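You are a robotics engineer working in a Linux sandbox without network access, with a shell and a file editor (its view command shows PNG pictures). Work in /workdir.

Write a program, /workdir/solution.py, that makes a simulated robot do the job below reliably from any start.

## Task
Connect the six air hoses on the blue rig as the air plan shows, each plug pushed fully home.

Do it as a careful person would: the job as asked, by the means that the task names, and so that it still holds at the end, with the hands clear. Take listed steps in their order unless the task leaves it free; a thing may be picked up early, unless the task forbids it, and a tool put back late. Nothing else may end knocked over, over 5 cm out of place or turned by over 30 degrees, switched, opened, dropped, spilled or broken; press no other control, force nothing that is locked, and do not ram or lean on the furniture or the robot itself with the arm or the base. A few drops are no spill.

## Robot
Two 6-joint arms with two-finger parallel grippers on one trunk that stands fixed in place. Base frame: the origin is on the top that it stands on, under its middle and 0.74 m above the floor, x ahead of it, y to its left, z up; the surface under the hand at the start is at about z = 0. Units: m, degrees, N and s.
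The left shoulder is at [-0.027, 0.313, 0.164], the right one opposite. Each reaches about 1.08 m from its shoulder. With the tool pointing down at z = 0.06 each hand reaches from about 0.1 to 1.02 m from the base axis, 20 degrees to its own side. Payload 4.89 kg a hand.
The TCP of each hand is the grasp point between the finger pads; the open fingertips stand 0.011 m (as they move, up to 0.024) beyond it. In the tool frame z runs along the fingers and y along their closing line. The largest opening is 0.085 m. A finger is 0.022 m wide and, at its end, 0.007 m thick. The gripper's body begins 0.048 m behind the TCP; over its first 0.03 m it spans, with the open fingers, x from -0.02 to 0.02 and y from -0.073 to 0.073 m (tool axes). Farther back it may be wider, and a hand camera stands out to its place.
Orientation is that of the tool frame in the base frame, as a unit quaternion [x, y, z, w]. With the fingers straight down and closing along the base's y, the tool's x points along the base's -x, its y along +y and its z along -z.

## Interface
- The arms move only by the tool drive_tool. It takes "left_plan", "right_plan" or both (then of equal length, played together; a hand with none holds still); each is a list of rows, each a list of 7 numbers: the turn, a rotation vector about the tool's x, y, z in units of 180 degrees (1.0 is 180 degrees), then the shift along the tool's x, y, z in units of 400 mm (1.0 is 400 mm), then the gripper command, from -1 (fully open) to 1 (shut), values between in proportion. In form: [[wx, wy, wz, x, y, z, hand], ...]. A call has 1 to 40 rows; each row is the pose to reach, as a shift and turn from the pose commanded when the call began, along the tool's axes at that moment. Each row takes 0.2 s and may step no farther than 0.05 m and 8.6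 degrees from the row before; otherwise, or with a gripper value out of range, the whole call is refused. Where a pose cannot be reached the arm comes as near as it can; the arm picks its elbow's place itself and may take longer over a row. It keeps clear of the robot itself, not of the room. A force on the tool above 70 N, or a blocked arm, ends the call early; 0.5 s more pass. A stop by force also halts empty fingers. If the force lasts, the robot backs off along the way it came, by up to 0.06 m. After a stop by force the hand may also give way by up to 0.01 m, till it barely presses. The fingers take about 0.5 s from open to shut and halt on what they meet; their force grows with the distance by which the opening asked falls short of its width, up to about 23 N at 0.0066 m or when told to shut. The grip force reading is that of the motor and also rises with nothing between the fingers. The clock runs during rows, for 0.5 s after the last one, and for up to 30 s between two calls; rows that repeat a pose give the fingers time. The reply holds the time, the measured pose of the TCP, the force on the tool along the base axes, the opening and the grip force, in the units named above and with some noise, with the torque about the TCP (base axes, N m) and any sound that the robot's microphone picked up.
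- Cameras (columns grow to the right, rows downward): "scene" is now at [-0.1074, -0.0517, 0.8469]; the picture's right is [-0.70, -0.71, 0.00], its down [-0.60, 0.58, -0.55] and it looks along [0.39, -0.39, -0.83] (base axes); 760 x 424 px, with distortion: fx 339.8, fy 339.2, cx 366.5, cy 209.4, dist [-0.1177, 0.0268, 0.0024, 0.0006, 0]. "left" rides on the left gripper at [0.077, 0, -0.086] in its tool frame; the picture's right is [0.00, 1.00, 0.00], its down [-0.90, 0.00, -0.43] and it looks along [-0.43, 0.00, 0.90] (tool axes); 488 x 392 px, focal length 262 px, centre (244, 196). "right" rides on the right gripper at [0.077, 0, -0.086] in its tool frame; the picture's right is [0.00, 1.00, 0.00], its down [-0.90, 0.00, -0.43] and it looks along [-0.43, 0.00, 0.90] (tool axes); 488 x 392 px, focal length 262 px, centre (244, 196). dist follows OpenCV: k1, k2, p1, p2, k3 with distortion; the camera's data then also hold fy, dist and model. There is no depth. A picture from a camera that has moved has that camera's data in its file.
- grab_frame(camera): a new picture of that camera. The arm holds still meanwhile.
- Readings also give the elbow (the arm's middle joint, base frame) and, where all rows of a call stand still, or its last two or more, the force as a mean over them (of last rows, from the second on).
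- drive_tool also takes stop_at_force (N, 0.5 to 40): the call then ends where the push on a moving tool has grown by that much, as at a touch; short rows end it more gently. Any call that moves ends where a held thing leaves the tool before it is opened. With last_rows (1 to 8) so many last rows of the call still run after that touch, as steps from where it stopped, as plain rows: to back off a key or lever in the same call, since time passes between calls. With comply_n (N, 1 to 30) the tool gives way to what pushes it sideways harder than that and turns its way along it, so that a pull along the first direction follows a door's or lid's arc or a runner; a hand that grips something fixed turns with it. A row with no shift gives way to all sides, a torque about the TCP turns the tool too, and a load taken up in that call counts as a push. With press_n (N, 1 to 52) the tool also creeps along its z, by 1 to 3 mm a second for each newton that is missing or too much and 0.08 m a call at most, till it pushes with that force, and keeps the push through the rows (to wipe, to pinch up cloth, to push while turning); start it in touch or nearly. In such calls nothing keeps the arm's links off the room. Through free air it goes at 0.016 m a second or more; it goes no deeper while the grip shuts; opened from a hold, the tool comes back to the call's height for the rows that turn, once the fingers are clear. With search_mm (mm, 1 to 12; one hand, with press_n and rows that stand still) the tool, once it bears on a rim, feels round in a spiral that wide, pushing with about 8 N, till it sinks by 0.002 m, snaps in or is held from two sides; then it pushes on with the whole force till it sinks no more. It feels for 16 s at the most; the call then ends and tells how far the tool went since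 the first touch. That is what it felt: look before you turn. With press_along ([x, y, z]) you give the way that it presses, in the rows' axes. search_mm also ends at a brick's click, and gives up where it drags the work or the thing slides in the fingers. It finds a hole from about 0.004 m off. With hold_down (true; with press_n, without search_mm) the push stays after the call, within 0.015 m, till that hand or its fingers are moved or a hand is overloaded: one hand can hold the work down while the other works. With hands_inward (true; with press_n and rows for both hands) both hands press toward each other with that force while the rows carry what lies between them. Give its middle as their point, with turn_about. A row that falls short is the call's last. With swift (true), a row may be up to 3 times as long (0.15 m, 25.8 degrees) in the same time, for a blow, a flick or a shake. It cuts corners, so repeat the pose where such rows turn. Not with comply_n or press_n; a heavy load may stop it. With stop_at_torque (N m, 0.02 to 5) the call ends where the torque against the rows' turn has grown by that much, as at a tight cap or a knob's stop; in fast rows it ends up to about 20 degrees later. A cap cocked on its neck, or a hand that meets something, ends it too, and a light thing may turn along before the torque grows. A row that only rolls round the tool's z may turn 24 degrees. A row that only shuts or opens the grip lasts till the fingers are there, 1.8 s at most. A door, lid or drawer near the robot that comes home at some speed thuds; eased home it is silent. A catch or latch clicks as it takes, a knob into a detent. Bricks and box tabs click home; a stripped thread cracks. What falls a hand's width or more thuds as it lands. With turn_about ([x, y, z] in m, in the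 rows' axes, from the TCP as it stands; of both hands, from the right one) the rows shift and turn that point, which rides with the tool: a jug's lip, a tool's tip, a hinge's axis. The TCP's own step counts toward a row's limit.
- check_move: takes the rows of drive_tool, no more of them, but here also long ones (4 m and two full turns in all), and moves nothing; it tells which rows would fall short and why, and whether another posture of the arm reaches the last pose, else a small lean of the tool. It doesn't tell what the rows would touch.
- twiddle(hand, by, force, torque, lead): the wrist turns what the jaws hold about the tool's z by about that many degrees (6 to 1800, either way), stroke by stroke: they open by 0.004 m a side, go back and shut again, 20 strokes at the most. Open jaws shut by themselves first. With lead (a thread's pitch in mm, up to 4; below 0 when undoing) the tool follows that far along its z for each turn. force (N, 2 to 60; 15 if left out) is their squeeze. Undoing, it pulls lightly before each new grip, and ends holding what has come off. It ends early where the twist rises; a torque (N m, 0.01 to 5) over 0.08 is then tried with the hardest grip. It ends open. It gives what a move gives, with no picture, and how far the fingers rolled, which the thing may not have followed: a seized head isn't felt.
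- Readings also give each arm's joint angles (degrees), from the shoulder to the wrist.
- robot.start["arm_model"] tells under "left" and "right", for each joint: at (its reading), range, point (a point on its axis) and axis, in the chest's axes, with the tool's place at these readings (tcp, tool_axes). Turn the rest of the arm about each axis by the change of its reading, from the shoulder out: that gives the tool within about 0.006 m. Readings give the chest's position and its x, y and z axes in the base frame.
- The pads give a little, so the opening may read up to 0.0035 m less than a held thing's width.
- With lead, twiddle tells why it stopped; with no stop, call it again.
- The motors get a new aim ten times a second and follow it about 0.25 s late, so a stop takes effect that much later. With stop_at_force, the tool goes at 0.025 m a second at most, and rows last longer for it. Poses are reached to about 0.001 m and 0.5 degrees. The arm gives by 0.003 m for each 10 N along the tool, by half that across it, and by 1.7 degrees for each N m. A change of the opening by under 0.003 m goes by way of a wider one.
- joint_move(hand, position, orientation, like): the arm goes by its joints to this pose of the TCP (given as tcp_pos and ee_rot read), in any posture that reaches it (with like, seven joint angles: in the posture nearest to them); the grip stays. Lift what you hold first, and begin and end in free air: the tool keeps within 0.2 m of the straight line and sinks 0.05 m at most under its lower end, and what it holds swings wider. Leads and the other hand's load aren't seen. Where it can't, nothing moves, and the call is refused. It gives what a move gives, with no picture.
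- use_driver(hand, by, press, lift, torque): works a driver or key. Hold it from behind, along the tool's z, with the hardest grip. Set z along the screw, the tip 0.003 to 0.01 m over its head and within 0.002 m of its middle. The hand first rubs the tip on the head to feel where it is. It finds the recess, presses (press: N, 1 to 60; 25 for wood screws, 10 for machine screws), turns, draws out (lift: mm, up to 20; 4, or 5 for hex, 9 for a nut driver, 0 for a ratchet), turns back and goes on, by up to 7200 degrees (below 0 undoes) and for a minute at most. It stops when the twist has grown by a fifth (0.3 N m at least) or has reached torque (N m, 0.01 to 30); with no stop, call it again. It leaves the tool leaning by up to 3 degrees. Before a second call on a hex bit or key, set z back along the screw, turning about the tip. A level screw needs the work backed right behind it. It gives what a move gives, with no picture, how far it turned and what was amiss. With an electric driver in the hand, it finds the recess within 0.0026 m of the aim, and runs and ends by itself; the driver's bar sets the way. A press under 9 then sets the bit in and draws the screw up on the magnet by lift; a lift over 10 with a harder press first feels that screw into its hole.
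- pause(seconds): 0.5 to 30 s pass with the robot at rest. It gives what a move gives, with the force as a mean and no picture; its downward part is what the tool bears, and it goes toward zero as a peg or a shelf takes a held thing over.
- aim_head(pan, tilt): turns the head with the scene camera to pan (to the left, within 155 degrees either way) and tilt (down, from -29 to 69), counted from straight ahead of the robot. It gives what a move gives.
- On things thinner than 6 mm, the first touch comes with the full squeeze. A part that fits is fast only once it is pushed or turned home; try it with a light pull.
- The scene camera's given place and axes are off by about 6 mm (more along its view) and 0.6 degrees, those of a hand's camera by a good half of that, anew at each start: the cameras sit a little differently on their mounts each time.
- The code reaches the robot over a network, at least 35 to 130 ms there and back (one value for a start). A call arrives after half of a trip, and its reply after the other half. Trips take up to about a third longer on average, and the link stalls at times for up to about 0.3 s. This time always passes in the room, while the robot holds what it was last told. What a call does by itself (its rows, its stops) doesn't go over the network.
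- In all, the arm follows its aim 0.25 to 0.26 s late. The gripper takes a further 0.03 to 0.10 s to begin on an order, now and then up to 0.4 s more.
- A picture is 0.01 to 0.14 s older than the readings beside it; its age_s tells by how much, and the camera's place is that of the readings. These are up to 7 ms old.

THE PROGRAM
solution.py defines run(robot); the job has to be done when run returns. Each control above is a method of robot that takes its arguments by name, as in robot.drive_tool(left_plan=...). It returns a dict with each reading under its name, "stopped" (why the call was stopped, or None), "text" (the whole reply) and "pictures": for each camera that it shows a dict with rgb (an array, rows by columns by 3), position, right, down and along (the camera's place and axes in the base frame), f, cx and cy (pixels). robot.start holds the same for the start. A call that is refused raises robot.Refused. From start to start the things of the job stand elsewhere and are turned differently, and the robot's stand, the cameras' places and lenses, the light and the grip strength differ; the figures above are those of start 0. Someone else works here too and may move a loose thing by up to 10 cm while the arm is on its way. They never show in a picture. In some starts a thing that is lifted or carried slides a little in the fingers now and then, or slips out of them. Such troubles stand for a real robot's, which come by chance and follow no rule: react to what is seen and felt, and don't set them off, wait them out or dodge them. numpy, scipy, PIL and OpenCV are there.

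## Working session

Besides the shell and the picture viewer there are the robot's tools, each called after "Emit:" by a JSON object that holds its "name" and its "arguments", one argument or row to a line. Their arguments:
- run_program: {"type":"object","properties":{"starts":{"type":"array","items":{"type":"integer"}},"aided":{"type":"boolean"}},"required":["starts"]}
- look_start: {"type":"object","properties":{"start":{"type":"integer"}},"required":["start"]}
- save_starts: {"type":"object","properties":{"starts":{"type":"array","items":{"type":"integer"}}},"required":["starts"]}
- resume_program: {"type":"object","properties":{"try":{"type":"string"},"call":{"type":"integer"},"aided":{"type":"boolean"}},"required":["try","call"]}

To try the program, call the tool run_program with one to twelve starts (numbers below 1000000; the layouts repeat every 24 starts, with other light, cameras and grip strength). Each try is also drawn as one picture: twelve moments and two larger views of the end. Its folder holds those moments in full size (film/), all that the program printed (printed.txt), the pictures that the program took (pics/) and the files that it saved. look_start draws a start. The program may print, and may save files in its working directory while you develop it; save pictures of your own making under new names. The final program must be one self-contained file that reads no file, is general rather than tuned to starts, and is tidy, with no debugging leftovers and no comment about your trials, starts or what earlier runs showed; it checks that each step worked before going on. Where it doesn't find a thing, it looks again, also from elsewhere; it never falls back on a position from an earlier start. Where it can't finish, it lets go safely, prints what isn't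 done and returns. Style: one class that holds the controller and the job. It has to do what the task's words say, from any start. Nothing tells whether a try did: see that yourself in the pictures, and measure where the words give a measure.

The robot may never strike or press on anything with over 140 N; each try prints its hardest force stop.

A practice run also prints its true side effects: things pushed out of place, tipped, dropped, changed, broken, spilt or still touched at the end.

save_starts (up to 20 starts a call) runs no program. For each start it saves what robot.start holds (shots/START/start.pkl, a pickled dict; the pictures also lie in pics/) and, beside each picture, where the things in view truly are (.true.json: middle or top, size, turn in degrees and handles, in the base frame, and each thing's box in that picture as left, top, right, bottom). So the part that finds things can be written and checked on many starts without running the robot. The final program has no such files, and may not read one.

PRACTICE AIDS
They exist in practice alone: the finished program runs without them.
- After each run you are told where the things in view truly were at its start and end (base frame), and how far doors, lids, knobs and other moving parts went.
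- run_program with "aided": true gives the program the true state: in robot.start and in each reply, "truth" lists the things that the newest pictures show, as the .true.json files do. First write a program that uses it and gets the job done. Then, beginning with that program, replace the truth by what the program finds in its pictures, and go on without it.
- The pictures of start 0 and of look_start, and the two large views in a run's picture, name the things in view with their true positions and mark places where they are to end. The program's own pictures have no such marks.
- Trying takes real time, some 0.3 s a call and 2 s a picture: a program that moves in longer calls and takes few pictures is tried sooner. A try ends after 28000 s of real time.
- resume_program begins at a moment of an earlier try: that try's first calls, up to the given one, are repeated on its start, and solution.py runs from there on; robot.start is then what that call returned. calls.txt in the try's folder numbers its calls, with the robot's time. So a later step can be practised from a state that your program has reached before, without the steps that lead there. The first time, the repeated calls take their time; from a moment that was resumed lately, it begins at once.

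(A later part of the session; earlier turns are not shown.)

```bash
cd /workdir; ls; wc -l src/*.py dev/*.py; cat src/a_head.py
```

```text
dev
pics
runs
shots
solution.py
src
start0
tmp
   264 src/a_head.py
   368 src/b_motion.py
   189 src/c_plugs.py
   251 src/d_plan.py
   326 src/e_job.py
    23 dev/ba.py
    39 dev/base.py
    28 dev/cam.py
   363 dev/core1.py
    18 dev/d.py
   347 dev/d_job_old.py
    13 dev/e1.py
    18 dev/e2.py
    28 dev/f1.py
    75 dev/hook.py
    58 dev/kin.py
     4 dev/logp.py
    16 dev/mont.py
    27 dev/o1.py
    34 dev/o2.py
    20 dev/p1.py
    34 dev/p2.py
    17 dev/p3.py
    29 dev/p4.py
    20 dev/p5.py
    16 dev/q1.py
    16 dev/q2.py
    13 dev/q3.py
    14 dev/q4.py
    12 dev/r1.py
    19 dev/r2.py
    20 dev/s1.py
    14 dev/t1.py
    26 dev/t2.py
    13 dev/t3.py
    25 dev/t4.py
    19 dev/t5.py
    35 dev/t6.py
  2851 total
"""Connects six air hoses on the blue rig as the air plan shows."""
import re
from functools import lru_cache
from types import SimpleNamespace

import cv2
import numpy as np
from scipy.interpolate import make_interp_spline
from scipy.ndimage import maximum_filter1d, minimum_filter1d, uniform_filter
from scipy.optimize import least_squares
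from scipy.spatial.transform import Rotation, Slerp

HANDS = ("left", "right")
UP = np.array([0.0, 0.0, 1.0])
LEVEL = np.array([1.0, 1.0, 0.0])

# The right arm; the left one is its mirror image.
MIRROR = np.array([1.0, -1.0, 1.0])
SHOULDER = np.array([0.06, -0.42, 0.164])
JOINT_LOW = np.radians([-165, -90, 16, -60, 18, -168])
JOINT_HIGH = np.radians([165, 107, 160, 267, 162, 168])
JOINT_WEIGHT = np.array([1.6, 1.6, 1.2, 0.8, 0.6, 0.4])
FULL_GAP = 0.085
CAMERA_AT = np.array([0.077, 0.0, -0.086])
CAMERA_TILT = np.radians(25.5)

# The air plan, from the middle of the rig outward: the valve and the port of each hose.
PLAN = {"green": ("3", "KNOCK"), "black": ("2", "LIFT UP"), "blue": ("1", "LIFT DOWN"),
        "yellow": ("4", "GATE SHUT"), "orange": ("5", "BLOW"), "red": ("6", "GATE OPEN")}

# The rig, from the middle of its plate: ports, and blocks as x, x, y, y, top.
PORTS = {
    "1": (0.069, 0.110, 0.070), "2": (0.069, 0.066, 0.070), "3": (0.069, 0.022, 0.070),
    "4": (0.069, -0.022, 0.070), "5": (0.069, -0.066, 0.070), "6": (0.069, -0.110, 0.070),
    "KNOCK": (-0.012, 0.070, 0.054), "BLOW": (-0.012, -0.064, 0.054),
    "LIFT UP": (-0.089, 0.099, 0.044), "LIFT DOWN": (-0.089, 0.045, 0.044),
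    "GATE OPEN": (-0.089, -0.037, 0.044), "GATE SHUT": (-0.089, -0.091, 0.044),
}
PLATE = (-0.130, 0.130, -0.140, 0.140, 0.006)
SOLENOIDS = (0.087, 0.108, -0.126, 0.126, 0.056)
BLOCKS = [
    (0.036, 0.087, -0.128, 0.128, 0.070),
    (-0.043, 0.003, 0.044, 0.093, 0.054), (-0.043, 0.003, -0.089, -0.040, 0.054),
    (-0.119, -0.074, 0.021, 0.121, 0.044), (-0.119, -0.074, -0.115, -0.015, 0.044),
]
RIG_BOXES = [PLATE, SOLENOIDS] + BLOCKS

# Hue in degrees and saturation, against the white of the rig's blocks.
TINTS = {"blue": (221, 0.60), "green": (135, 0.52), "yellow": (46, 0.72), "orange": (23.5, 0.76), "red": (0.5, 0.68),
         "brass": (40.5, 0.68)}
# A plug's parts from its shoulder toward its tip: start, end, radius.
STEM, SLEEVE, CONE, STUB = (0, 0.030, 0.00375), (-0.024, 0, 0.007), (-0.032, -0.024, 0.0047), (-0.045, -0.032, 0.003)
PLUG_WIDTH, HOSE_WIDTH, HOSE_LENGTH = 0.014, 0.006, 0.31
# Ways to hold a plug: the tool's lean from square to it in degrees, and 1 with the camera toward its tip.
GRIPS = [(10, -1), (20, -1), (30, -1), (40, -1), (48, 1), (55, 1), (62, 1)]
GRASP_GAP = 0.026
LEAD_IN = 0.075

# The robot's mast as spheres: x, y, z, radius.
MAST = np.vstack([[(0, 0, 0.0, 0.06), (0, 0, 0.05, 0.055), (-0.02, 0, 0.105, 0.04), (0.03, 0, 0.107, 0.036),
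                   (0.068, 0, 0.107, 0.036)], np.linspace((0.005, 0, 0.1, 0.031), (-0.16, 0, 0.92, 0.031), 24)])


def unit(v):
    v = np.asarray(v, float)
    return v / np.maximum(np.linalg.norm(v, axis=-1, keepdims=True), 1e-12)


def heading(degrees):
    """Level unit vectors at these azimuths."""
    a = np.radians(degrees)
    return np.stack([np.cos(a), np.sin(a), np.zeros_like(a)], -1)


def frame(z, x):
    """Rotation matrices with this z axis and an x axis as near to the given one as can be."""
    z, x = np.broadcast_arrays(unit(z), np.asarray(x, float))
    x = unit(x - z * (x * z).sum(-1, keepdims=True))
    return np.stack([x, np.cross(z, x), z], -1)


def distances(points, others):
    squared = (points * points).sum(-1)[..., None] + (others * others).sum(-1) - 2 * points @ others.T
    return np.sqrt(np.maximum(squared, 0))


def off_spheres(points, spheres):
    """The distance of each point from the nearest of these spheres, given as rows of x, y, z, radius."""
    return (distances(points, spheres[:, :3]) - spheres[:, 3]).min(-1, initial=1.0)


def box_distance(points, box):
    """Signed distance from a box that stands on the ground, given as x, x, y, y, top."""
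    x, y, z = np.moveaxis(points, -1, 0)
    dx, dy, dz = np.maximum(box[0] - x, x - box[1]), np.maximum(box[2] - y, y - box[3]), z - box[4]
    outside = np.sqrt(np.maximum(dx, 0) ** 2 + np.maximum(dy, 0) ** 2 + np.maximum(dz, 0) ** 2)
    return outside + np.minimum(np.maximum(np.maximum(dx, dy), dz), 0)


def box_range(eye, sight, boxes):
    """How far these lines of sight go before they meet one of the boxes; 2 m at most."""
    nearest = np.full(sight.shape[:-1], 2.0)
    for x0, x1, y0, y1, top in boxes:
        low, high = [(np.array(corner) - eye) / (sight + 1e-9) for corner in ((x0, y0, -0.01), (x1, y1, top))]
        enter, leave = np.minimum(low, high).max(-1), np.maximum(low, high).min(-1)
        nearest = np.where((0 < enter) & (enter < leave), np.minimum(nearest, enter), nearest)
    return nearest


def link_axes(q):
    """The right arm's directions: up, shoulder axis, upper arm, forearm, wrist link, tool z, x and y."""
    pan, lift, elbow, bend, swing, roll = [q[..., i, None] for i in range(6)]
    out = heading(np.degrees(pan[..., 0]))
    normal = np.cross(UP, out)
    upper = out * np.sin(lift) + UP * np.cos(lift)
    fore = out * np.sin(lift + elbow) + UP * np.cos(lift + elbow)
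    wrist = out * np.cos(lift + elbow - bend) - UP * np.sin(lift + elbow - bend)
    z = normal * np.cos(swing) + np.cross(normal, wrist) * np.sin(swing)
    x = -wrist * np.cos(roll) - np.cross(z, wrist) * np.sin(roll)
    return np.stack([0 * out + UP, normal, upper, fore, wrist, z, x, np.cross(z, x)], -2)


def forward(hand, q):
    axes = link_axes(np.asarray(q, float))
    mirror = MIRROR if hand == "left" else 1.0
    p = SHOULDER + np.array([0, 0.134, 0.425, 0.392, 0.1, 0.242, 0, 0]) @ axes
    return p * mirror, frame(axes[..., 5, :] * mirror, axes[..., 6, :] * mirror)


def inverse(hand, p, rot):
    """Joint angles for tool poses, in the elbow-up posture; not a number where out of reach."""
    mirror = MIRROR if hand == "left" else 1.0
    x, z = rot[..., 0] * mirror, rot[..., 2] * mirror
    w = p * mirror - 0.242 * z - SHOULDER
    with np.errstate(invalid="ignore", divide="ignore"):
        pan = np.arctan2(w[..., 1], w[..., 0]) - np.arcsin(0.134 / np.hypot(w[..., 0], w[..., 1]))
        out = heading(np.degrees(pan))
        normal = np.cross(UP, out)
        wrist = unit(np.cross(z, normal))
        v = w - 0.1 * wrist
        reach, rise = (v * out).sum(-1), v[..., 2]
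        elbow = np.arccos((reach ** 2 + rise ** 2 - 0.425 ** 2 - 0.392 ** 2) / (2 * 0.425 * 0.392))
        lift = np.arctan2(reach, rise) - np.arctan2(0.392 * np.sin(elbow), 0.425 + 0.392 * np.cos(elbow))
        bend = (lift + elbow - np.arctan2(-wrist[..., 2], (wrist * out).sum(-1)) + 1.33) % (2 * np.pi) - 1.33
        roll = np.arctan2(-(x * np.cross(z, wrist)).sum(-1), -(x * wrist).sum(-1))
        swing = np.arccos((z * normal).sum(-1))
        return np.stack([wrap(pan), lift, elbow, bend, swing, roll], -1)


def finger_reach(gap):
    """How far the fingertips stand beyond the TCP at this opening."""
    return np.sqrt(0.0575 ** 2 - (0.037 - (0.0854 - gap) / 2) ** 2) - 0.033


@lru_cache(maxsize=None)
def arm_model(gap):
    """The arm as spheres: part (base, upper arm, forearm, wrist, hand, finger), weights of link_axes, radius."""
    def chain(part, start, end, radius, count):
        return [[part, *c, *[0] * (8 - len(c)), radius] for c in np.linspace(start, end, count)]

    wrist = [0, 0.134, 0.425, 0.392, 0.1]
    tip, half = finger_reach(gap), gap / 2
    hand = [(4, 0, 0, -0.115, 0.040), (4, 0, 0, -0.092, 0.038), (4, 0.083, 0, -0.099, 0.022),
            (4, 0.055, 0, -0.117, 0.014)]
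    for s in (-1, 1):
        hand += [(4, 0, s * 0.047, -0.072, 0.020), (4, 0, s * (0.034 + 0.5 * half), tip - 0.068, 0.015),
                 (4, 0, s * (0.006 + 0.6 * half), tip - 0.062, 0.018), (4, 0, s * (0.017 + half), tip - 0.047, 0.015)]
        for x in (-0.007, 0.007):
            hand += [(5, x, s * (0.008 + half), tip - 0.028, 0.008), (5, x, s * (0.005 + half), tip - 0.015, 0.005),
                     (5, x, s * (0.004 + half), tip - 0.004, 0.004)]
    table = np.array(
        chain(0, [-0.13], [0.02], 0.062, 4)
        + chain(1, [0, 0.05], [0, 0.155], 0.062, 3) + chain(1, [0, 0.138, 0.05], [0, 0.138, 0.375], 0.052, 7)
        + chain(2, [0, 0.02, 0.425], [0, 0.155, 0.425], 0.062, 3)
        + chain(2, [0, 0.007, 0.425, 0.06], [0, 0.007, 0.425, 0.35], 0.042, 7)
        + chain(3, [0, -0.013, 0.425, 0.392], [0, 0.095, 0.425, 0.392], 0.043, 3)
        + chain(3, wrist[:4] + [-0.015], wrist[:4] + [0.06], 0.043, 3)
        + chain(3, wrist + [-0.02], wrist + [0.10], 0.042, 4)
        + [[part, *wrist, 0.242 + z, x, y, radius] for part, x, y, z, radius in hand])
    return table[:, 0], table[:, 1:9], table[:, 9]


def arm_spheres(hand, q, gap):
    part, weights, radius = arm_model(gap)
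    return part, (SHOULDER + weights @ link_axes(q)) * (MIRROR if hand == "left" else 1.0), radius


def project(view, points):
    c = (np.asarray(points, float) - view.pos) @ view.rot.T
    depth = np.maximum(c[..., 2], 1e-3)
    x, y = c[..., 0] / depth, c[..., 1] / depth
    if view.dist.any():
        k1, k2, p1, p2, k3 = view.dist
        r2 = np.minimum(x * x + y * y, 2.5)
        k = 1 + r2 * (k1 + r2 * (k2 + r2 * k3))
        x, y = x * k + 2 * p1 * x * y + p2 * (r2 + 2 * x * x), y * k + p1 * (r2 + 2 * y * y) + 2 * p2 * x * y
    return np.stack([view.lens[0, 0] * x + view.lens[0, 2], view.lens[1, 1] * y + view.lens[1, 2]], -1)


def rays(view, pixels):
    flat = cv2.undistortPoints(np.asarray(pixels, float).reshape(-1, 1, 2), view.lens, view.dist)[:, 0]
    return unit(np.column_stack([flat, np.ones(len(flat))]) @ view.rot).reshape(np.shape(pixels)[:-1] + (3,))


def sample(image, pixels):
    """The image's values at these pixel positions; zero outside it."""
    flat = np.clip(pixels, -9, 9999).astype(np.float32).reshape(-1, 2)
    grid = np.concatenate([flat, np.zeros((-len(flat) % 1024, 2), np.float32)]).reshape(-1, 1024, 2)
    out = cv2.remap(image, grid, None, cv2.INTER_LINEAR).reshape((-1,) + image.shape[2:])
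    return out[:len(flat)].reshape(pixels.shape[:-1] + image.shape[2:])


def visible(view, points):
    """From 0 to 1, whether a picture shows these points, unhidden by the robot and the rig."""
    pixels = project(view, points)
    behind = np.linalg.norm(points - view.pos, axis=-1) - sample(view.range, pixels)
    return sample(view.clear, pixels) * ramp(behind, 0.015, 0.005)


def ramp(value, low, high):
    return np.clip((value - low) / (high - low), 0, 1)


def plug_frame(azimuth, pitch):
    """Axes of a held plug (toward the hand's side, across, toward the tip); it points down at pitch 0."""
    level, pitch = heading(np.degrees(azimuth)), np.asarray(pitch)[..., None]
    return frame(level * np.sin(pitch) - UP * np.cos(pitch), level * np.cos(pitch) + UP * np.sin(pitch))


def grip_pose(lean, face, depth):
    """The tool's place and axes in the plug's frame, with the fingers ending this far beyond its axis."""
    s, c = np.sin(np.radians(lean)), np.cos(np.radians(lean))
    z = np.array([-c, 0, s])
    fingertip = np.array([0.011 * abs(s) - depth, 0, -0.004 - 0.011 * c])
    return fingertip - finger_reach(PLUG_WIDTH) * z, frame(z, face * np.array([s, 0, c]))


def plug_at(colour, shoulder, along, score=1.0):
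    return SimpleNamespace(colour=colour, shoulder=shoulder, along=along, score=score, middle=shoulder - 0.012 * along)


def laid_flat(shoulder, along, tolerance):
    """A plug's pose, set flat on the table if it nearly is."""
    if np.abs(shoulder[2] + along[2] * np.array([0, SLEEVE[0]]) - SLEEVE[2]).max() > tolerance:
        return shoulder, along
    return np.r_[shoulder[:2], SLEEVE[2]], unit(along * LEVEL)


def hose_curve(start, end, end_way=UP):
    """The arch of a hose between the shoulders of an upright plug and of one whose hose leaves along end_way."""
    start, end = start - CONE[0] * UP, end - CONE[0] * end_way
    t = np.linspace(0, 1, 31)[:, None]
    rise = np.linspace(0.02, 0.25, 47)[:, None, None]
    curves = ((1 - t) ** 3 * start + 3 * t * (1 - t) ** 2 * (start + rise * UP)
              + 3 * t ** 2 * (1 - t) * (end + rise * end_way) + t ** 3 * end)
    return curves[np.abs(np.linalg.norm(np.diff(curves, axis=1), axis=-1).sum(-1) - HOSE_LENGTH).argmin()]


def wrap(angle):
    return (angle + np.pi) % (2 * np.pi) - np.pi


class Failed(Exception):
    """A step did not work."""
```

```bash
cd /workdir; cat src/b_motion.py
```

```text
class HoseJob:
    def __init__(self, robot):
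        self.robot, self.state = robot, robot.start
        self.aim = {hand: self.pose(hand) for hand in HANDS}
        self.gap = {hand: FULL_GAP for hand in HANDS}
        self.mount = {camera: np.zeros(6) for camera in HANDS + ("scene",)}
        self.white = {camera: np.ones(3, np.float32) for camera in HANDS + ("scene",)}
        self.rig = None
        self.rig_fit = {}
        self.refused = {hand: [] for hand in HANDS}
        self.parking = {}
        self.seated = {}
        self.hoses = {}
        self.loose = {}
        self.lying = {}
        self.missed = []
        self.laid = []
        self.places = None
        self.failures = dict.fromkeys(PLAN, 0)
        self.detours = dict.fromkeys(PLAN, 0)
        self.overview = {}
        self.working = None
        self.rng = np.random.default_rng(0)

    # ------------------------------------------------------------------ the room

    def pose(self, hand):
        return np.array(self.state[hand + "_tcp_pos"]), Rotation.from_quat(self.state[hand + "_ee_rot"]).as_matrix()

    def joints(self, hand):
        return inverse(hand, *self.aim[hand])

    def port(self, name, hand=None):
        """Where a port is, as measured with this hand's camera."""
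        if hand not in self.rig_fit:
            return self.rig + PORTS[name]
        fit = self.rig_fit[hand]
        return fit[:3] + Rotation.from_rotvec(fit[3:]).apply(PORTS[name])

    def body(self, hand, q=None):
        """An arm as it stands, or at these joint angles, as rows of x, y, z, radius."""
        _, centres, radius = arm_spheres(hand, self.joints(hand) if q is None else q, max(self.gap[hand], PLUG_WIDTH))
        return np.column_stack([centres, radius])

    def seated_plugs(self, hand):
        """The plugs that are home, as rows of x, y, z, radius."""
        return np.reshape([(*self.port(name, hand) + UP * z, radius) for name in self.seated
                           for z, radius in ((0.007, 0.0075), (0.017, 0.0075), (0.028, 0.0055))], (-1, 4))

    def hose_points(self, but=None):
        """The room that the hoses on the rig may take up, as rows of x, y, z, radius."""
        sway = np.sin(np.linspace(0, np.pi, 31))
        return np.vstack([MAST[:0]] + [np.column_stack([hose, 0.003 + sway * (0.045 if colour in self.loose else 0.012)])
                                       for colour, hose in self.hoses.items() if colour != but])

    def off_rig(self, points):
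        return np.min([box_distance(points - self.rig, box) for box in RIG_BOXES], 0)

    def off_card(self, points):
        x, y, z = np.moveaxis(points - self.rig, -1, 0)
        return 0.91 * box_distance(np.stack([x - 0.45 * z, y, z], -1), (0.128, 1.0, -0.33, 0.33, 0.27))

    def margins(self, hand, q, gap=None, room=0.0, alone=False, but=None):
        """The arm's free distance from each kind of obstacle, in columns.

        With room, further columns ask for that much more, also from the hoses but one.
        Alone, the other arm counts as parked.
        """
        flat = np.reshape(q, (-1, 6))
        out = np.full((len(flat), 16), -1.0)
        valid = np.flatnonzero(np.all((flat >= JOINT_LOW) & (flat <= JOINT_HIGH), -1))
        second = HANDS[hand == "left"]
        other = self.body(second, self.parking.get(second) if alone else None)
        for rows in np.array_split(valid, len(valid) // 400 + 1) if len(valid) else []:
            part, p, r = arm_spheres(hand, flat[rows], max(self.gap[hand] if gap is None else gap, PLUG_WIDTH))
            rel, moving, outer, links = p - self.rig, part > 0, part > 2, r + np.where(part < 4, 0.012, 0.0)
            own = np.linalg.norm(p[:, outer, None] - p[:, None, part < 3], axis=-1) - r[part < 3]
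            refused = np.reshape(self.refused[hand] + [np.full(6, 9.0)], (-1, 6))
            table, rig, mast, arm, *rest, hoses = [m.min(-1) for m in (
                (p[..., 2] - links)[:, outer],
                self.off_rig(p[:, outer]) - links[outer],
                off_spheres(p, MAST) - r - np.where(part < 4, 0.03, 0.012),
                off_spheres(p, other) - r - 0.05,
                (np.minimum(0.366 - rel[..., 0], rel[..., 1] + 0.516) - r)[:, moving],
                (box_distance(rel, (-1.5, -0.495, -0.6, -0.12, 0.92)) - r)[:, moving],
                (self.off_card(p) - links)[:, moving],
                own[..., part[part < 3] < 2].min(-1) - r[outer] - 0.035,
                (own[..., part[part < 3] == 2].min(-1) - r[outer] - 0.025)[:, part[outer] > 3],
                0.2 * distances(flat[rows] * JOINT_WEIGHT, refused * JOINT_WEIGHT) - 0.025,
                off_spheres(p[:, outer], self.seated_plugs(hand)) - links[outer],
                off_spheres(p[:, outer], self.hose_points(but) if room else MAST[:0]) - r[outer])]
            out[rows] = np.column_stack([table, rig, mast, arm, *rest, table - room, rig - room, mast - room / 3,
                                         arm - room / 2, hoses - room])
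        return out.reshape(np.shape(q)[:-1] + (16,))

    def clearance(self, hand, q, **options):
        return self.margins(hand, q, **options).min(-1)

    # ------------------------------------------------------------------ moving

    def route(self, start, goal, scale, margins, turns=600):
        """Fine steps from start to goal with no margin below zero, by a tree from each end; None if none is found.

        A margin that is below zero at an end may be as low near that end.
        """
        ends = np.array([start, goal]) * scale
        slack = np.minimum(margins(ends / scale) - 0.002, 0)
        if slack.min() < -0.5:
            return None

        def edge(a, b):
            return np.linspace(a, b, int(np.abs(b - a).max() / 0.035) + 2)

        def free(steps):
            near = ramp(np.abs(steps[:, None] - ends).max(-1), 0.8, 0.25)
            return (margins(steps / scale) >= (near[..., None] * slack).min(1)).all(-1)

        path = list(ends) if free(edge(*ends)).all() else None
        trees = [[[ends[0]]], [[ends[1]]]]
        for turn in range(0 if path else turns):
            tree, far_tree = trees[turn % 2], trees[1 - turn % 2]
            target = ends[0] + (ends[1] - ends[0]) * self.rng.random() + self.rng.normal(size=len(start)) * (0.2 + turn / 300)
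            branch = min(tree, key=lambda nodes: np.linalg.norm(nodes[-1] - target))
            steps = edge(branch[-1], target)[:30]
            last = np.argmin(np.append(free(steps), False)) - 2
            if last < 1:
                continue
            tree.append(branch + [steps[last]])
            far = min(far_tree, key=lambda nodes: np.linalg.norm(nodes[-1] - steps[last]))
            if free(edge(steps[last], far[-1])).all():
                path = (tree[-1] + far[::-1])[::-1 if turn % 2 else 1]
                for _ in range(40):
                    s, t = np.sort(self.rng.uniform(0, len(path) - 1, 2))
                    a, b = [path[int(u)] + u % 1 * (path[int(u) + 1] - path[int(u)]) for u in (s, t)]
                    if int(s) < int(t) and free(edge(a, b)).all():
                        path = path[:int(s) + 1] + [a, b] + path[int(t) + 1:]
                break
        return path and np.concatenate([edge(a, b)[1:] for a, b in zip(path, path[1:])]) / scale

    def rows(self, hand, points, rots):
        p0, r0 = self.aim[hand]
        grip = np.full(len(points), np.clip(1 - 2 * self.gap[hand] / FULL_GAP, -1, 1))
        turns = Rotation.from_matrix(r0.T @ rots).as_rotvec() / np.pi
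        return {hand + "_plan": np.column_stack([turns, (points - p0) @ r0 / 0.4, grip]).tolist()}

    def drive(self, hand, points, rots, **options):
        """Sends tool poses as one call. Returns whether the call ran to its end."""
        self.state = self.robot.drive_tool(**self.rows(hand, points, rots), **options)
        short = re.search(r"out of reach.*?row (\d+)", self.state["text"])
        if short:
            row = min(int(short[1]), len(points) - 1)
            self.refused[hand].append(np.nan_to_num(inverse(hand, points[row], rots[row])))
        whole = not short and not self.state["stopped"]
        self.aim[hand] = (points[-1], rots[-1]) if whole and "press_n" not in options else self.pose(hand)
        return whole

    def follow(self, hand, points, rots, speed=1.0):
        """Drives through tool poses in even rows, as long as the speed allows."""
        points, rots = np.vstack([self.aim[hand][0], points]), Rotation.from_matrix(np.vstack([[self.aim[hand][1]], rots]))
        spans = np.maximum(np.linalg.norm(np.diff(points, axis=0), axis=1) / 0.04, (rots[:-1].inv() * rots[1:]).magnitude() / 0.14)
        marks = np.append(0, np.cumsum(spans / speed + 1e-9))
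        at = np.append(np.linspace(0, marks[-1], int(marks[-1]) + 2)[1:], marks[-1])
        points, rots = make_interp_spline(marks, points, 1)(at), Slerp(marks, rots)(at).as_matrix()
        return all(self.drive(hand, points[k:k + 40], rots[k:k + 40]) for k in range(0, len(at), 40))

    def way_out(self, hand, q, room):
        """Steps that draw the hand back along its fingers till it has this much room, as far as that helps."""
        p, rot = forward(hand, q)
        steps = inverse(hand, p - np.arange(0, 0.13, 0.01)[:, None] * rot[:, 2], rot[None])
        margins = self.margins(hand, steps, room=room)
        useful = (margins[:-1].min(-1) < 0) & (margins[1:] > np.minimum(margins[:-1] - 0.001, 0.002)).all(-1)
        useful &= np.abs(np.diff(steps, axis=0)).max(-1) < 0.3
        return np.vstack([q, steps[1:np.argmin(np.append(useful, False)) + 1]])

    def go(self, hand, goal, room=0.03):
        """Takes the empty hand to these joint angles on a path that keeps clear of everything."""
        for share in (1, 1, 0.5, 0.2, 0.2):
            leave, arrive = self.way_out(hand, self.joints(hand), room), self.way_out(hand, goal, room)[::-1]
            steps = self.route(leave[-1], arrive[0], JOINT_WEIGHT, lambda q: self.margins(hand, q, room=room * share))
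            if steps is None:
                continue
            if self.follow(hand, *forward(hand, np.vstack([leave, steps, arrive]))):
                return
            if self.state["stopped"]:
                raise Failed("the %s arm was stopped: %s" % (hand, self.state["stopped"]))
        raise Failed("no free way for the %s arm" % hand)

    def line(self, hand, p=None, rot=None, gap=None, step=0.03, hold=1, **options):
        """A straight move, or with no pose a change of the opening alone."""
        p0, r0 = self.aim[hand]
        p, rot = p0 if p is None else p, r0 if rot is None else rot
        if gap is not None:
            self.gap[hand] = gap
        turn = Rotation.from_matrix(r0.T @ rot).as_rotvec()
        count = max(1, int(np.ceil(max(np.linalg.norm(p - p0) / step, np.linalg.norm(turn) / np.radians(6)))))
        t = np.minimum(np.arange(1, count + hold + 1) / count, 1)[:, None]
        return self.drive(hand, p0 + t * (p - p0), r0 @ Rotation.from_rotvec(t * turn).as_matrix(), **options)

    def choose_parking(self):
        """For each arm, a raised posture out of the other one's way."""
        q = np.radians([[pan, lift, elbow, lift + elbow + tilt, swing, 0] for pan in range(-120, 31, 10)
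                        for lift, elbow in ((-10, 60), (0, 40), (-20, 60)) for tilt in (0, 45) for swing in (90, 130)])
        for hand in HANDS:
            lane = np.linspace(self.body(HANDS[hand == "left"])[0, :3], self.rig, 8) * LEVEL + UP * 0.45
            part, centres, radius = arm_spheres(hand, q, FULL_GAP)
            away = (distances(centres, lane).min(-1) - radius)[:, part > 2].min(-1)
            merit = np.minimum(away, 0.42) + 5 * np.minimum(self.clearance(hand, q, alone=True), 0.025)
            self.parking[hand] = q[np.argmax(merit - 0.01 * np.abs(q - np.radians([0, -10, 60, 50, 90, 0])).sum(-1))]

    def park(self, hand):
        if np.abs(self.parking[hand] - self.joints(hand)).max() > 0.05:
            self.go(hand, self.parking[hand])

    # ------------------------------------------------------------------ looking

    def view_of(self, camera, picture):
        u, _, vt = np.linalg.svd(np.array([picture["right"], picture["down"], picture["along"]], float))
        lens = np.array([[picture["f"], 0, picture["cx"] - 0.5], [0, picture.get("fy", picture["f"]), picture["cy"] - 0.5],
                         [0, 0, 1]])
        view = SimpleNamespace(camera=camera, rgb=picture["rgb"], given=(np.array(picture["position"], float), u @ vt),
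                               lens=lens, dist=np.array(picture.get("dist", np.zeros(5)), float), maps={})
        self.place(view, self.mount[camera])
        spheres = np.vstack([self.body(hand) for hand in HANDS] + [MAST])
        offset, radius = spheres[:, :3] - view.pos, spheres[:, 3] * 1.15 + 0.001
        distance = np.linalg.norm(offset, axis=1)
        outside = distance > radius + (0.1 if camera == "scene" else 0.012)
        height, width = view.rgb.shape[:2]
        pixels = np.stack(np.meshgrid(np.arange(1.5, width, 4), np.arange(1.5, height, 4)), -1)
        sight = rays(view, pixels)
        hidden = (sight @ offset[outside].T > np.sqrt(distance[outside] ** 2 - radius[outside] ** 2)).any(-1)
        view.clear = cv2.resize(1 - hidden.astype(np.float32), (width, height))
        if self.rig is not None:
            view.range = cv2.resize(box_range(view.pos - self.rig, sight, RIG_BOXES).astype(np.float32), (width, height))
        return view

    @staticmethod
    def place(view, mount):
        pos, rot = view.given
        view.pos, view.rot = pos + mount[:3] @ rot, Rotation.from_rotvec(mount[3:]).as_matrix() @ rot

    def look(self, camera):
        return self.view_of(camera, self.robot.grab_frame(camera=camera)["pictures"][camera])

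    def look_at(self, hand, targets, ranges, elevations, cost=None, room=0.03):
        """Takes a picture of some points from a free vantage: near, unhidden and low in cost(way back, camera axes)."""
        targets = np.atleast_2d(targets)
        azimuth, elevation, roll, distance = np.reshape(
            np.meshgrid(np.arange(0, 360, 20), np.radians(elevations), np.arange(0, 360, 45), ranges), (4, -1))
        back = heading(azimuth) * np.cos(elevation)[:, None] + UP * np.sin(elevation)[:, None]
        eye = targets.mean(0) + back * distance[:, None]
        axes = frame(-back, heading(azimuth + 90)) @ frame(UP, heading(roll))
        rot = axes @ Rotation.from_rotvec([0, CAMERA_TILT - (0.17 if self.gap[hand] < 0.05 else 0.04), 0]).as_matrix()
        q = inverse(hand, eye - rot @ CAMERA_AT, rot)
        total = 0.2 * np.abs((q - self.joints(hand)) * JOINT_WEIGHT).max(-1) + 4 * (distance - ranges[0])
        total = total + (cost(back, axes) if cost else 0)
        total[~np.all((q >= JOINT_LOW) & (q <= JOINT_HIGH), -1)] = np.inf
        order = np.argsort(total)[:np.isfinite(total).sum()]
        fixed = np.vstack([self.body(HANDS[hand == "left"]), MAST, self.seated_plugs(hand)])
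        for k in range(0, len(order), 400):
            free = order[k:k + 400][self.clearance(hand, q[order[k:k + 400]], room=room) > 0.004]
            if len(free) == 0:
                continue
            part, own, radius = arm_spheres(hand, q[free], max(self.gap[hand], PLUG_WIDTH))
            centres = np.concatenate([own, np.tile(fixed[:, :3], (len(free), 1, 1))], 1) - eye[free, None]
            radius, length = np.append(radius, fixed[:, 3]), np.linalg.norm(centres, axis=-1)[:, None]
            sight = targets - eye[free, None]
            along = unit(sight) @ centres.transpose(0, 2, 1)
            between = (along > 0.03) & (along < np.linalg.norm(sight, axis=-1, keepdims=True))
            hidden = (between & (length ** 2 - along ** 2 < (1.2 * radius) ** 2)).any(-1)
            self.go(hand, q[free[np.argmin(total[free] + 4 * hidden.mean(-1))]], room)
            return self.look(hand)
        return None

    # ------------------------------------------------------------------ the rig

    def find_rig(self):
        """Finds the blue plate with its white blocks; the head looks round if the first pictures don't show it."""
        x, y = np.mgrid[-0.2:0.95:0.005, -1.1:1.1:0.005]
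        grid = np.stack([*np.mgrid[-32:33, -34:35] * 0.005, np.full((65, 69), -1.0)], -1)
        plate = (box_distance(grid, PLATE) < -0.002) & np.all([box_distance(grid, b) > 0.004 for b in RIG_BOXES[1:]], 0)
        layers = [(PLATE[4], plate - 0.7 * (box_distance(grid, PLATE) > 0.003))]
        layers += [(block[4], -1.0 * (box_distance(grid, block) < -0.003)) for block in BLOCKS]
        views = [self.view_of(camera, picture) for camera, picture in self.state["pictures"].items()]
        score = np.zeros(x.shape)
        for pan in (0, -50, 50, None):
            for view in views:
                rgb = cv2.GaussianBlur(view.rgb.astype(np.float32), (0, 0), 0.7) + 6
                blue = ramp(np.log(rgb[..., 2] / rgb[..., 0]), 0.2, 0.5) * view.clear
                for z, kernel in layers:
                    seen = sample(blue, project(view, np.stack([x, y, 0 * x + z], -1)))
                    score += cv2.filter2D(seen, -1, kernel / plate.sum(), borderType=cv2.BORDER_CONSTANT)
            if score.max() > 0.22:
                self.rig = np.array([x.flat[score.argmax()], y.flat[score.argmax()], 0.0])
                return
            if pan is not None:
                self.state = self.robot.aim_head(pan=pan, tilt=55)
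                views = [self.look("scene")]
        raise Failed("the rig was not found")

    def port_scores(self, view, reach):
        """For each port, how well a blue ring fits at each half millimetre round its expected place."""
        rgb = view.rgb.astype(np.float32) + 8
        blue = np.log(rgb[..., 2] / rgb[..., 0])
        radius = np.hypot(*np.mgrid[-24:25, -24:25]) * 0.0005
        ring = ((radius > 0.0046) & (radius < 0.0078)) - 0.4 * ((radius >= 0.0078) & (radius < 0.0098))
        ring = cv2.GaussianBlur(ring.astype(np.float32), (0, 0), 1.2)
        n = 24 + round(reach / 0.0005)
        grid = np.stack([*np.mgrid[-n:n + 1, -n:n + 1] * 0.0005, np.zeros((2 * n + 1, 2 * n + 1))], -1)
        return {name: cv2.matchTemplate(sample(blue, project(view, self.port(name, view.camera) + grid)), ring,
                                        cv2.TM_CCOEFF_NORMED) for name in PORTS}

    def spot_ports(self, view, reach):
        """The pixel positions of the ports that a picture shows clearly."""
        found = {}
        for name, score in self.port_scores(view, reach).items():
            i, j = np.unravel_index(score.argmax(), score.shape)
            if score[i, j] > 0.8 and 0 < min(i, j) and max(i, j) < len(score) - 1:
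                shift = [k - len(score) // 2 + 0.5 * (a - c) / (a - 2 * b + c)
                         for k, (a, b, c) in ((i, score[i - 1:i + 2, j]), (j, score[i, j - 1:j + 2]))]
                found[name] = project(view, self.port(name, view.camera) + np.append(shift, 0) * 0.0005)
        return found

    def calibrate(self, hand):
        """Measures the rig's pose and the seat of this hand's camera from pictures of the ports."""
        views = []

        def novelty(back, axes):
            likeness = [(axes[..., 0] @ -v.rot[1]) * 0.5 + 2 * back @ -v.rot[2] for v in views]
            return np.max(likeness, 0) if views else -2 * back[:, 2]

        def errors(x):
            self.rig_fit[hand] = x[:6]
            out = [x[2:3] / 0.01, x[3:5] / 0.01, x[6:9] / 0.03, x[9:] / 0.05]
            for view, found in zip(views, spots):
                self.place(view, x[6:])
                out += [project(view, self.port(name, hand)) - pixel for name, pixel in found.items()]
            return np.concatenate(out)

        x = np.r_[self.rig, np.zeros(9)]
        for _ in range(7):
            view = self.look_at(hand, [self.port(name) for name in PORTS], (0.3, 0.37), (50, 65, 85), novelty, 0.06)
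            if view is None:
                break
            if not views:
                total = sum(cv2.dilate(s, np.ones((5, 5))) for s in self.port_scores(view, 0.035).values())
                x[:2] += (np.array(np.unravel_index(total.argmax(), total.shape)) - len(total) // 2) * 0.0005
                self.rig_fit[hand] = x[:6]
            views.append(view)
            spots = [self.spot_ports(v, 0.012) for v in views]
            x = least_squares(errors, x, loss="soft_l1", f_scale=0.3, x_scale="jac").x
            spread = np.median(np.abs(errors(x)))
            self.rig, self.mount[hand] = np.append(x[:2], 0), x[6:]
            if sum(len(found) >= 6 for found in spots) >= 4 and spread < 0.4:
                self.balance(hand, views)
                return views
        self.rig_fit.pop(hand, None)
        self.mount[hand] = np.zeros(6)
        return []

    def balance(self, camera, views):
        """Takes the camera's white from the tops of the blocks."""
        spots = np.array([self.port(name, camera) + (0.003, side, 0) for name in PORTS for side in (-0.014, 0.014)])
        seen = np.vstack([sample(view.rgb * (view.clear[..., None] > 0.9), project(view, spots)) for view in views])
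        seen = seen[(seen.max(1) < 245) & (seen.min(1) > 30)].astype(np.float32)
        if len(seen):
            self.white[camera] = np.median(seen / seen[:, 1:2], 0)
```

```bash
cd /workdir; cat src/c_plugs.py
```

```text
    # ------------------------------------------------------------------ finding plugs

    def tint(self, view, colour):
        """How much each pixel looks like this colour, from 0 to 1."""
        if colour not in view.maps:
            rgb = cv2.GaussianBlur(view.rgb.astype(np.float32), (0, 0), 0.6) / self.white[view.camera]
            hue, saturation, value = cv2.split(cv2.cvtColor(rgb, cv2.COLOR_RGB2HSV))
            if colour == "black":
                level = cv2.blur(cv2.morphologyEx(cv2.medianBlur(value, 5), cv2.MORPH_CLOSE, np.ones((35, 35))), (25, 25))
                level = np.maximum(level, 0.8 * np.median(value[view.clear > 0.5]))
                like = ramp(value / level, 0.8, 0.5) * ramp(saturation - 1.5 / (value + 1), 0.13, 0.06)
            elif colour == "steel":
                like = ramp(saturation, 0.13, 0.07)
            else:
                off = np.radians(hue - TINTS[colour][0])
                like = ramp(saturation * np.cos(off) / TINTS[colour][1], 0.3, 0.8)
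                like *= ramp(saturation * np.abs(np.sin(off)), *((0.06, 0.025) if colour == "blue" else (0.16, 0.08)))
            view.maps[colour] = like.astype(np.float32)
        return view.maps[colour]

    def sleeve_votes(self, colour, views, points):
        """How well a sleeve-sized blob with brass nearby shows at each point, over all the pictures that see it."""
        votes, weights = 0, 0.05
        for view in views:
            pixels = project(view, points)
            seen = visible(view, points)
            if seen.max() < 0.5:
                continue
            scale = view.lens[0, 0] / np.median((points[seen > 0.5] - view.pos) @ view.rot[2])
            like = self.tint(view, colour) * view.clear
            core, wide = (cv2.GaussianBlur(like, (0, 0), scale * size) for size in (0.0035, 0.011))
            reach = 2 * int(scale * 0.02) + 1
            brass = cv2.dilate(cv2.GaussianBlur(self.tint(view, "brass"), (0, 0), scale * 0.002), np.ones((reach, reach)))
            weight = seen * min(scale / 600, 1.5) ** 2
            votes = votes + weight * sample((core - 0.7 * wide) * ramp(brass, -0.2, 0.5), pixels)
            weights = weights + weight
        return votes / weights + np.zeros(len(points))

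    def plug_scores(self, colour, views, shoulder, along):
        """How well plugs at these poses fit the pictures, from 0 to 1."""
        spots = np.array([(t, u) for u in (-0.0045, 0, 0.0045, -0.0105, 0.0105) for t in (-0.020, -0.012, -0.004)]
                         + [(0.011, 0), (0.018, 0), (0.025, 0), (-0.029, -0.0015), (-0.029, 0.0015), (-0.039, 0)])
        total, weights = 0, 0.05
        for view in views:
            across = np.cross(along, unit(shoulder - view.pos))
            points = shoulder[..., None, :] + spots[:, :1] * along[..., None, :] + spots[:, 1:] * unit(across)[..., None, :]
            pixels = project(view, points)
            like = sample(self.tint(view, colour), pixels)
            rows = like[..., :15].reshape(like.shape[:-1] + (5, 3)).mean(-1)
            fill = 0.5 * rows[..., :3].mean(-1) + 0.5 * np.minimum(rows[..., 0], rows[..., 2])
            brass = sample(self.tint(view, "brass"), pixels[..., 18:20, :]).mean(-1)
            clear = visible(view, points[..., [0, 1, 18, 15, 16, 17], :])
            steel = sample(self.tint(view, "steel"), pixels[..., 15:18, :]) * (1 - 0.7 * like[..., 15:18])
            steel = (0.5 + (steel - 0.5) * clear[..., 3:]).mean(-1)
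            score = (fill * (1 - 0.6 * rows[..., 3:].mean(-1)) * ramp(brass, -0.25, 0.7) * ramp(steel, -0.7, 0.6)
                     * ramp(like[..., 20], -2, 0.5))
            weight = clear[..., :3].min(-1) * ramp(np.linalg.norm(across, axis=-1), 0, 0.7)
            weight = weight * np.minimum(0.45 / np.linalg.norm(shoulder - view.pos, axis=-1), 1.5) ** 2
            total, weights = total + weight * score, weights + weight
        return total / weights

    @staticmethod
    def draw_plug(sight, eye, shoulder, along, blur):
        """Which share of each line of sight meets the plug's stem, sleeve, cone and first bit of hose."""
        cosine = sight @ along
        sine = np.sqrt(np.maximum(1 - cosine ** 2, 0.02))
        offset = shoulder - eye
        aside = np.abs(sight @ np.cross(offset, along)) / sine
        place = (cosine * (sight @ offset) - offset @ along) / sine ** 2
        shares = []
        for start, end, radius in (STEM, SLEEVE, CONE, STUB):
            cap = np.abs(cosine) * np.sqrt(np.maximum(radius ** 2 - aside ** 2, 0))
            edges = (radius - aside, (place - start) * sine + cap, (end - place) * sine + cap)
            shares.append(np.prod([0.5 + 0.5 * np.tanh(edge / blur) for edge in edges], 0))
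        rest = 1.0
        for k in (3, 2, 1, 0) if offset @ along > 0 else (0, 1, 2, 3):
            shares[k], rest = shares[k] * rest, rest * (1 - shares[k])
        return shares

    def fit_plug(self, colour, views, shoulder, along, prior):
        """Refines a plug's pose against the pictures; prior(shoulder, along) gives further errors to keep small."""
        for softness in (2.0, 0.9):
            patches = []
            for view in views:
                scale = view.lens[0, 0] / max((shoulder - view.pos) @ view.rot[2], 0.05)
                ends = np.clip(project(view, shoulder + np.outer([-0.028, 0.008], along)), -999, 999).round().astype(int)
                area = cv2.line(np.zeros(view.clear.shape, np.uint8), *map(tuple, ends.tolist()), 1, int(0.024 * scale) + 2)
                v, u = np.nonzero(area * (view.clear > 0.9) * (view.range > np.linalg.norm(shoulder - view.pos) - 0.03))
                keep = (u + v) % 2 == 0 if len(u) > 1200 else slice(None)
                u, v = u[keep], v[keep]
                if len(u) < 30:
                    continue
                sight, blur = rays(view, np.stack([u, v], -1)), softness / scale
                weight = 1 - self.draw_plug(sight, view.pos, shoulder + 0.001 * along, along, blur)[0] * (colour == "black")
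                for name in [name for name in self.seated if self.seated[name] == colour]:
                    weight *= ramp(sum(self.draw_plug(sight, view.pos, self.port(name, view.camera), -UP, 0.001)), 0.2, 0.02)
                patches.append((view.pos, sight, blur, weight, self.tint(view, colour)[v, u], self.tint(view, "brass")[v, u]))
            base, axes = shoulder, frame(along, np.roll(along, 1) + 0.3)

            def pose(x):
                return base + x[:3] * 0.001, unit(axes @ [x[3] * 0.03, x[4] * 0.03, 1])

            def errors(x):
                out = [prior(*pose(x)), 0.02 * x]
                for eye, sight, blur, weight, like, brass in patches:
                    _, sleeve, cone, stub = self.draw_plug(sight, eye, *pose(x), blur)
                    if colour == "yellow":
                        out += [weight * (sleeve + stub + cone - np.maximum(like, brass))]
                    else:
                        out += [weight * (sleeve + stub - like), 0.7 * weight * (cone - brass)]
                return np.concatenate(out)

            shoulder, along = pose(least_squares(errors, np.zeros(5), max_nfev=12, xtol=1e-2, ftol=1e-3).x)
        return shoulder, along

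    @staticmethod
    def lying_prior(lying):
        return lambda shoulder, along: (shoulder[2] + along[2] * np.array([0, -0.024]) - 0.007) / (0.002 if lying else 1.0)

    def find_plugs(self, colour, views, centre, size, lying, count=6):
        """The plugs of one colour that the pictures show in a box, best first."""
        step = max(0.003, np.sqrt(size[0] * size[1]) / 110)
        axes = [c + np.arange(-s, s + 1e-6, step) for c, s in zip(centre, size)]
        points = np.stack(np.meshgrid(*axes), -1).reshape(-1, 3)
        seated = self.seated_plugs(views[-1].camera)
        points = points[np.minimum(np.minimum(self.off_rig(points), points[:, 2]), off_spheres(points, seated)) > 0.003]
        votes = self.sleeve_votes(colour, views, points)
        if lying:
            ways = heading(np.arange(0, 360, 10))
        else:
            height = np.linspace(-0.998, 0.6, 350)
            ways = heading(137.508 * np.arange(350)) * np.sqrt(1 - height[:, None] ** 2) + UP * height[:, None]
        shifts = np.array([0.006, 0.009, 0.012, 0.015, 0.018])[:, None, None]
        guesses = []
        for _ in range(3 * count):
            if votes.max() < 0.12:
                break
            middle = points[votes.argmax()]
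            votes[np.linalg.norm(points - middle, axis=1) < 0.011] = 0
            shoulders, alongs = np.broadcast_arrays(middle + shifts * ways, ways)
            scores = self.plug_scores(colour, views, shoulders, alongs)
            k = np.unravel_index(scores.argmax(), scores.shape)
            guesses.append((scores[k], shoulders[k], alongs[k]))

        plugs = []
        for score, shoulder, along in sorted(guesses, key=lambda guess: -guess[0])[:count]:
            if score > 0.15:
                shoulder, along = self.fit_plug(colour, views, shoulder, along, self.lying_prior(lying))
                score = float(self.plug_scores(colour, views, shoulder[None], along[None])[0])
                plugs.append(plug_at(colour, *laid_flat(shoulder, along, 0.0025), score))
        plugs.sort(key=lambda plug: -plug.score)
        return [plug for k, plug in enumerate(plugs) if plug.score > 0.3 and off_spheres(plug.middle, seated) > 0.002
                and all(np.linalg.norm(plug.middle - other.middle) > 0.011 for other in plugs[:k])]

    def hose_evidence(self, colour, views, points, ways):
        """How well a thin line of this colour shows at these points and runs these ways, from 0 to 1."""
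        total, weights = 0, 0.05
        for view in views:
            across = 0.008 * unit(np.cross(ways, points - view.pos))
            middle, left, right = sample(self.tint(view, colour), project(view, [points, points + across, points - across]))
            weight = visible(view, points) * np.minimum(0.45 / np.linalg.norm(points - view.pos, axis=-1), 1.2) ** 2
            total, weights = total + weight * np.sqrt(np.maximum(middle - 0.5 * (left + right), 0)), weights + weight
        return (total / weights) ** 2

    def trace(self, plug, twin, views):
        """Follows a hose through the pictures from one of its plugs, toward the other if that is known."""
        count = 39
        step = HOSE_LENGTH / count
        bends = np.array([(0, 0, 1)] + [UP + np.tan(bend) * way for bend, number in ((0.12, 4), (0.26, 8), (0.45, 12))
                                        for way in heading(np.arange(number) * 360 / number)])
        views = sorted(views, key=lambda view: -visible(view, plug.shoulder - np.outer([0, 0.08, 0.16], plug.along)).sum()
                       / np.linalg.norm(view.pos - plug.shoulder))[:3]
        lines, ways, scores = (plug.shoulder + CONE[0] * plug.along)[None, None], -plug.along[None], np.zeros(1)
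        for k in range(count):
            ways = unit(bends) @ frame(ways, UP + [1e-3, 0, 0]).transpose(0, 2, 1)
            points = lines[:, -1:] + step * ways
            points[..., 2] = np.maximum(points[..., 2], HOSE_WIDTH / 2)
            ways = unit(points - lines[:, -1:])
            scores = scores[:, None] + self.hose_evidence(plug.colour, views, points, ways)
            scores -= (bends[:, :2] ** 2).sum(-1) + 0.12 * ramp(points[..., 2], 0.003, 0.012)
            if twin is not None:
                rest = np.linalg.norm(points - twin.shoulder - CONE[0] * twin.along, axis=-1)
                scores -= 20 * np.maximum(rest - (count - k) * step, 0)
            order = np.argsort(-scores, None)[:2500]
            cells = np.hstack([points.reshape(-1, 3)[order] // 0.003, ways.reshape(-1, 3)[order] // 0.25]) @ 31.0 ** np.arange(6)
            keep = np.unravel_index(order[np.sort(np.unique(cells, return_index=True)[1])[:400]], scores.shape)
            lines, ways, scores = np.hstack([lines[keep[0]], points[keep][:, None]]), ways[keep], scores[keep]
        return lines[0]
```

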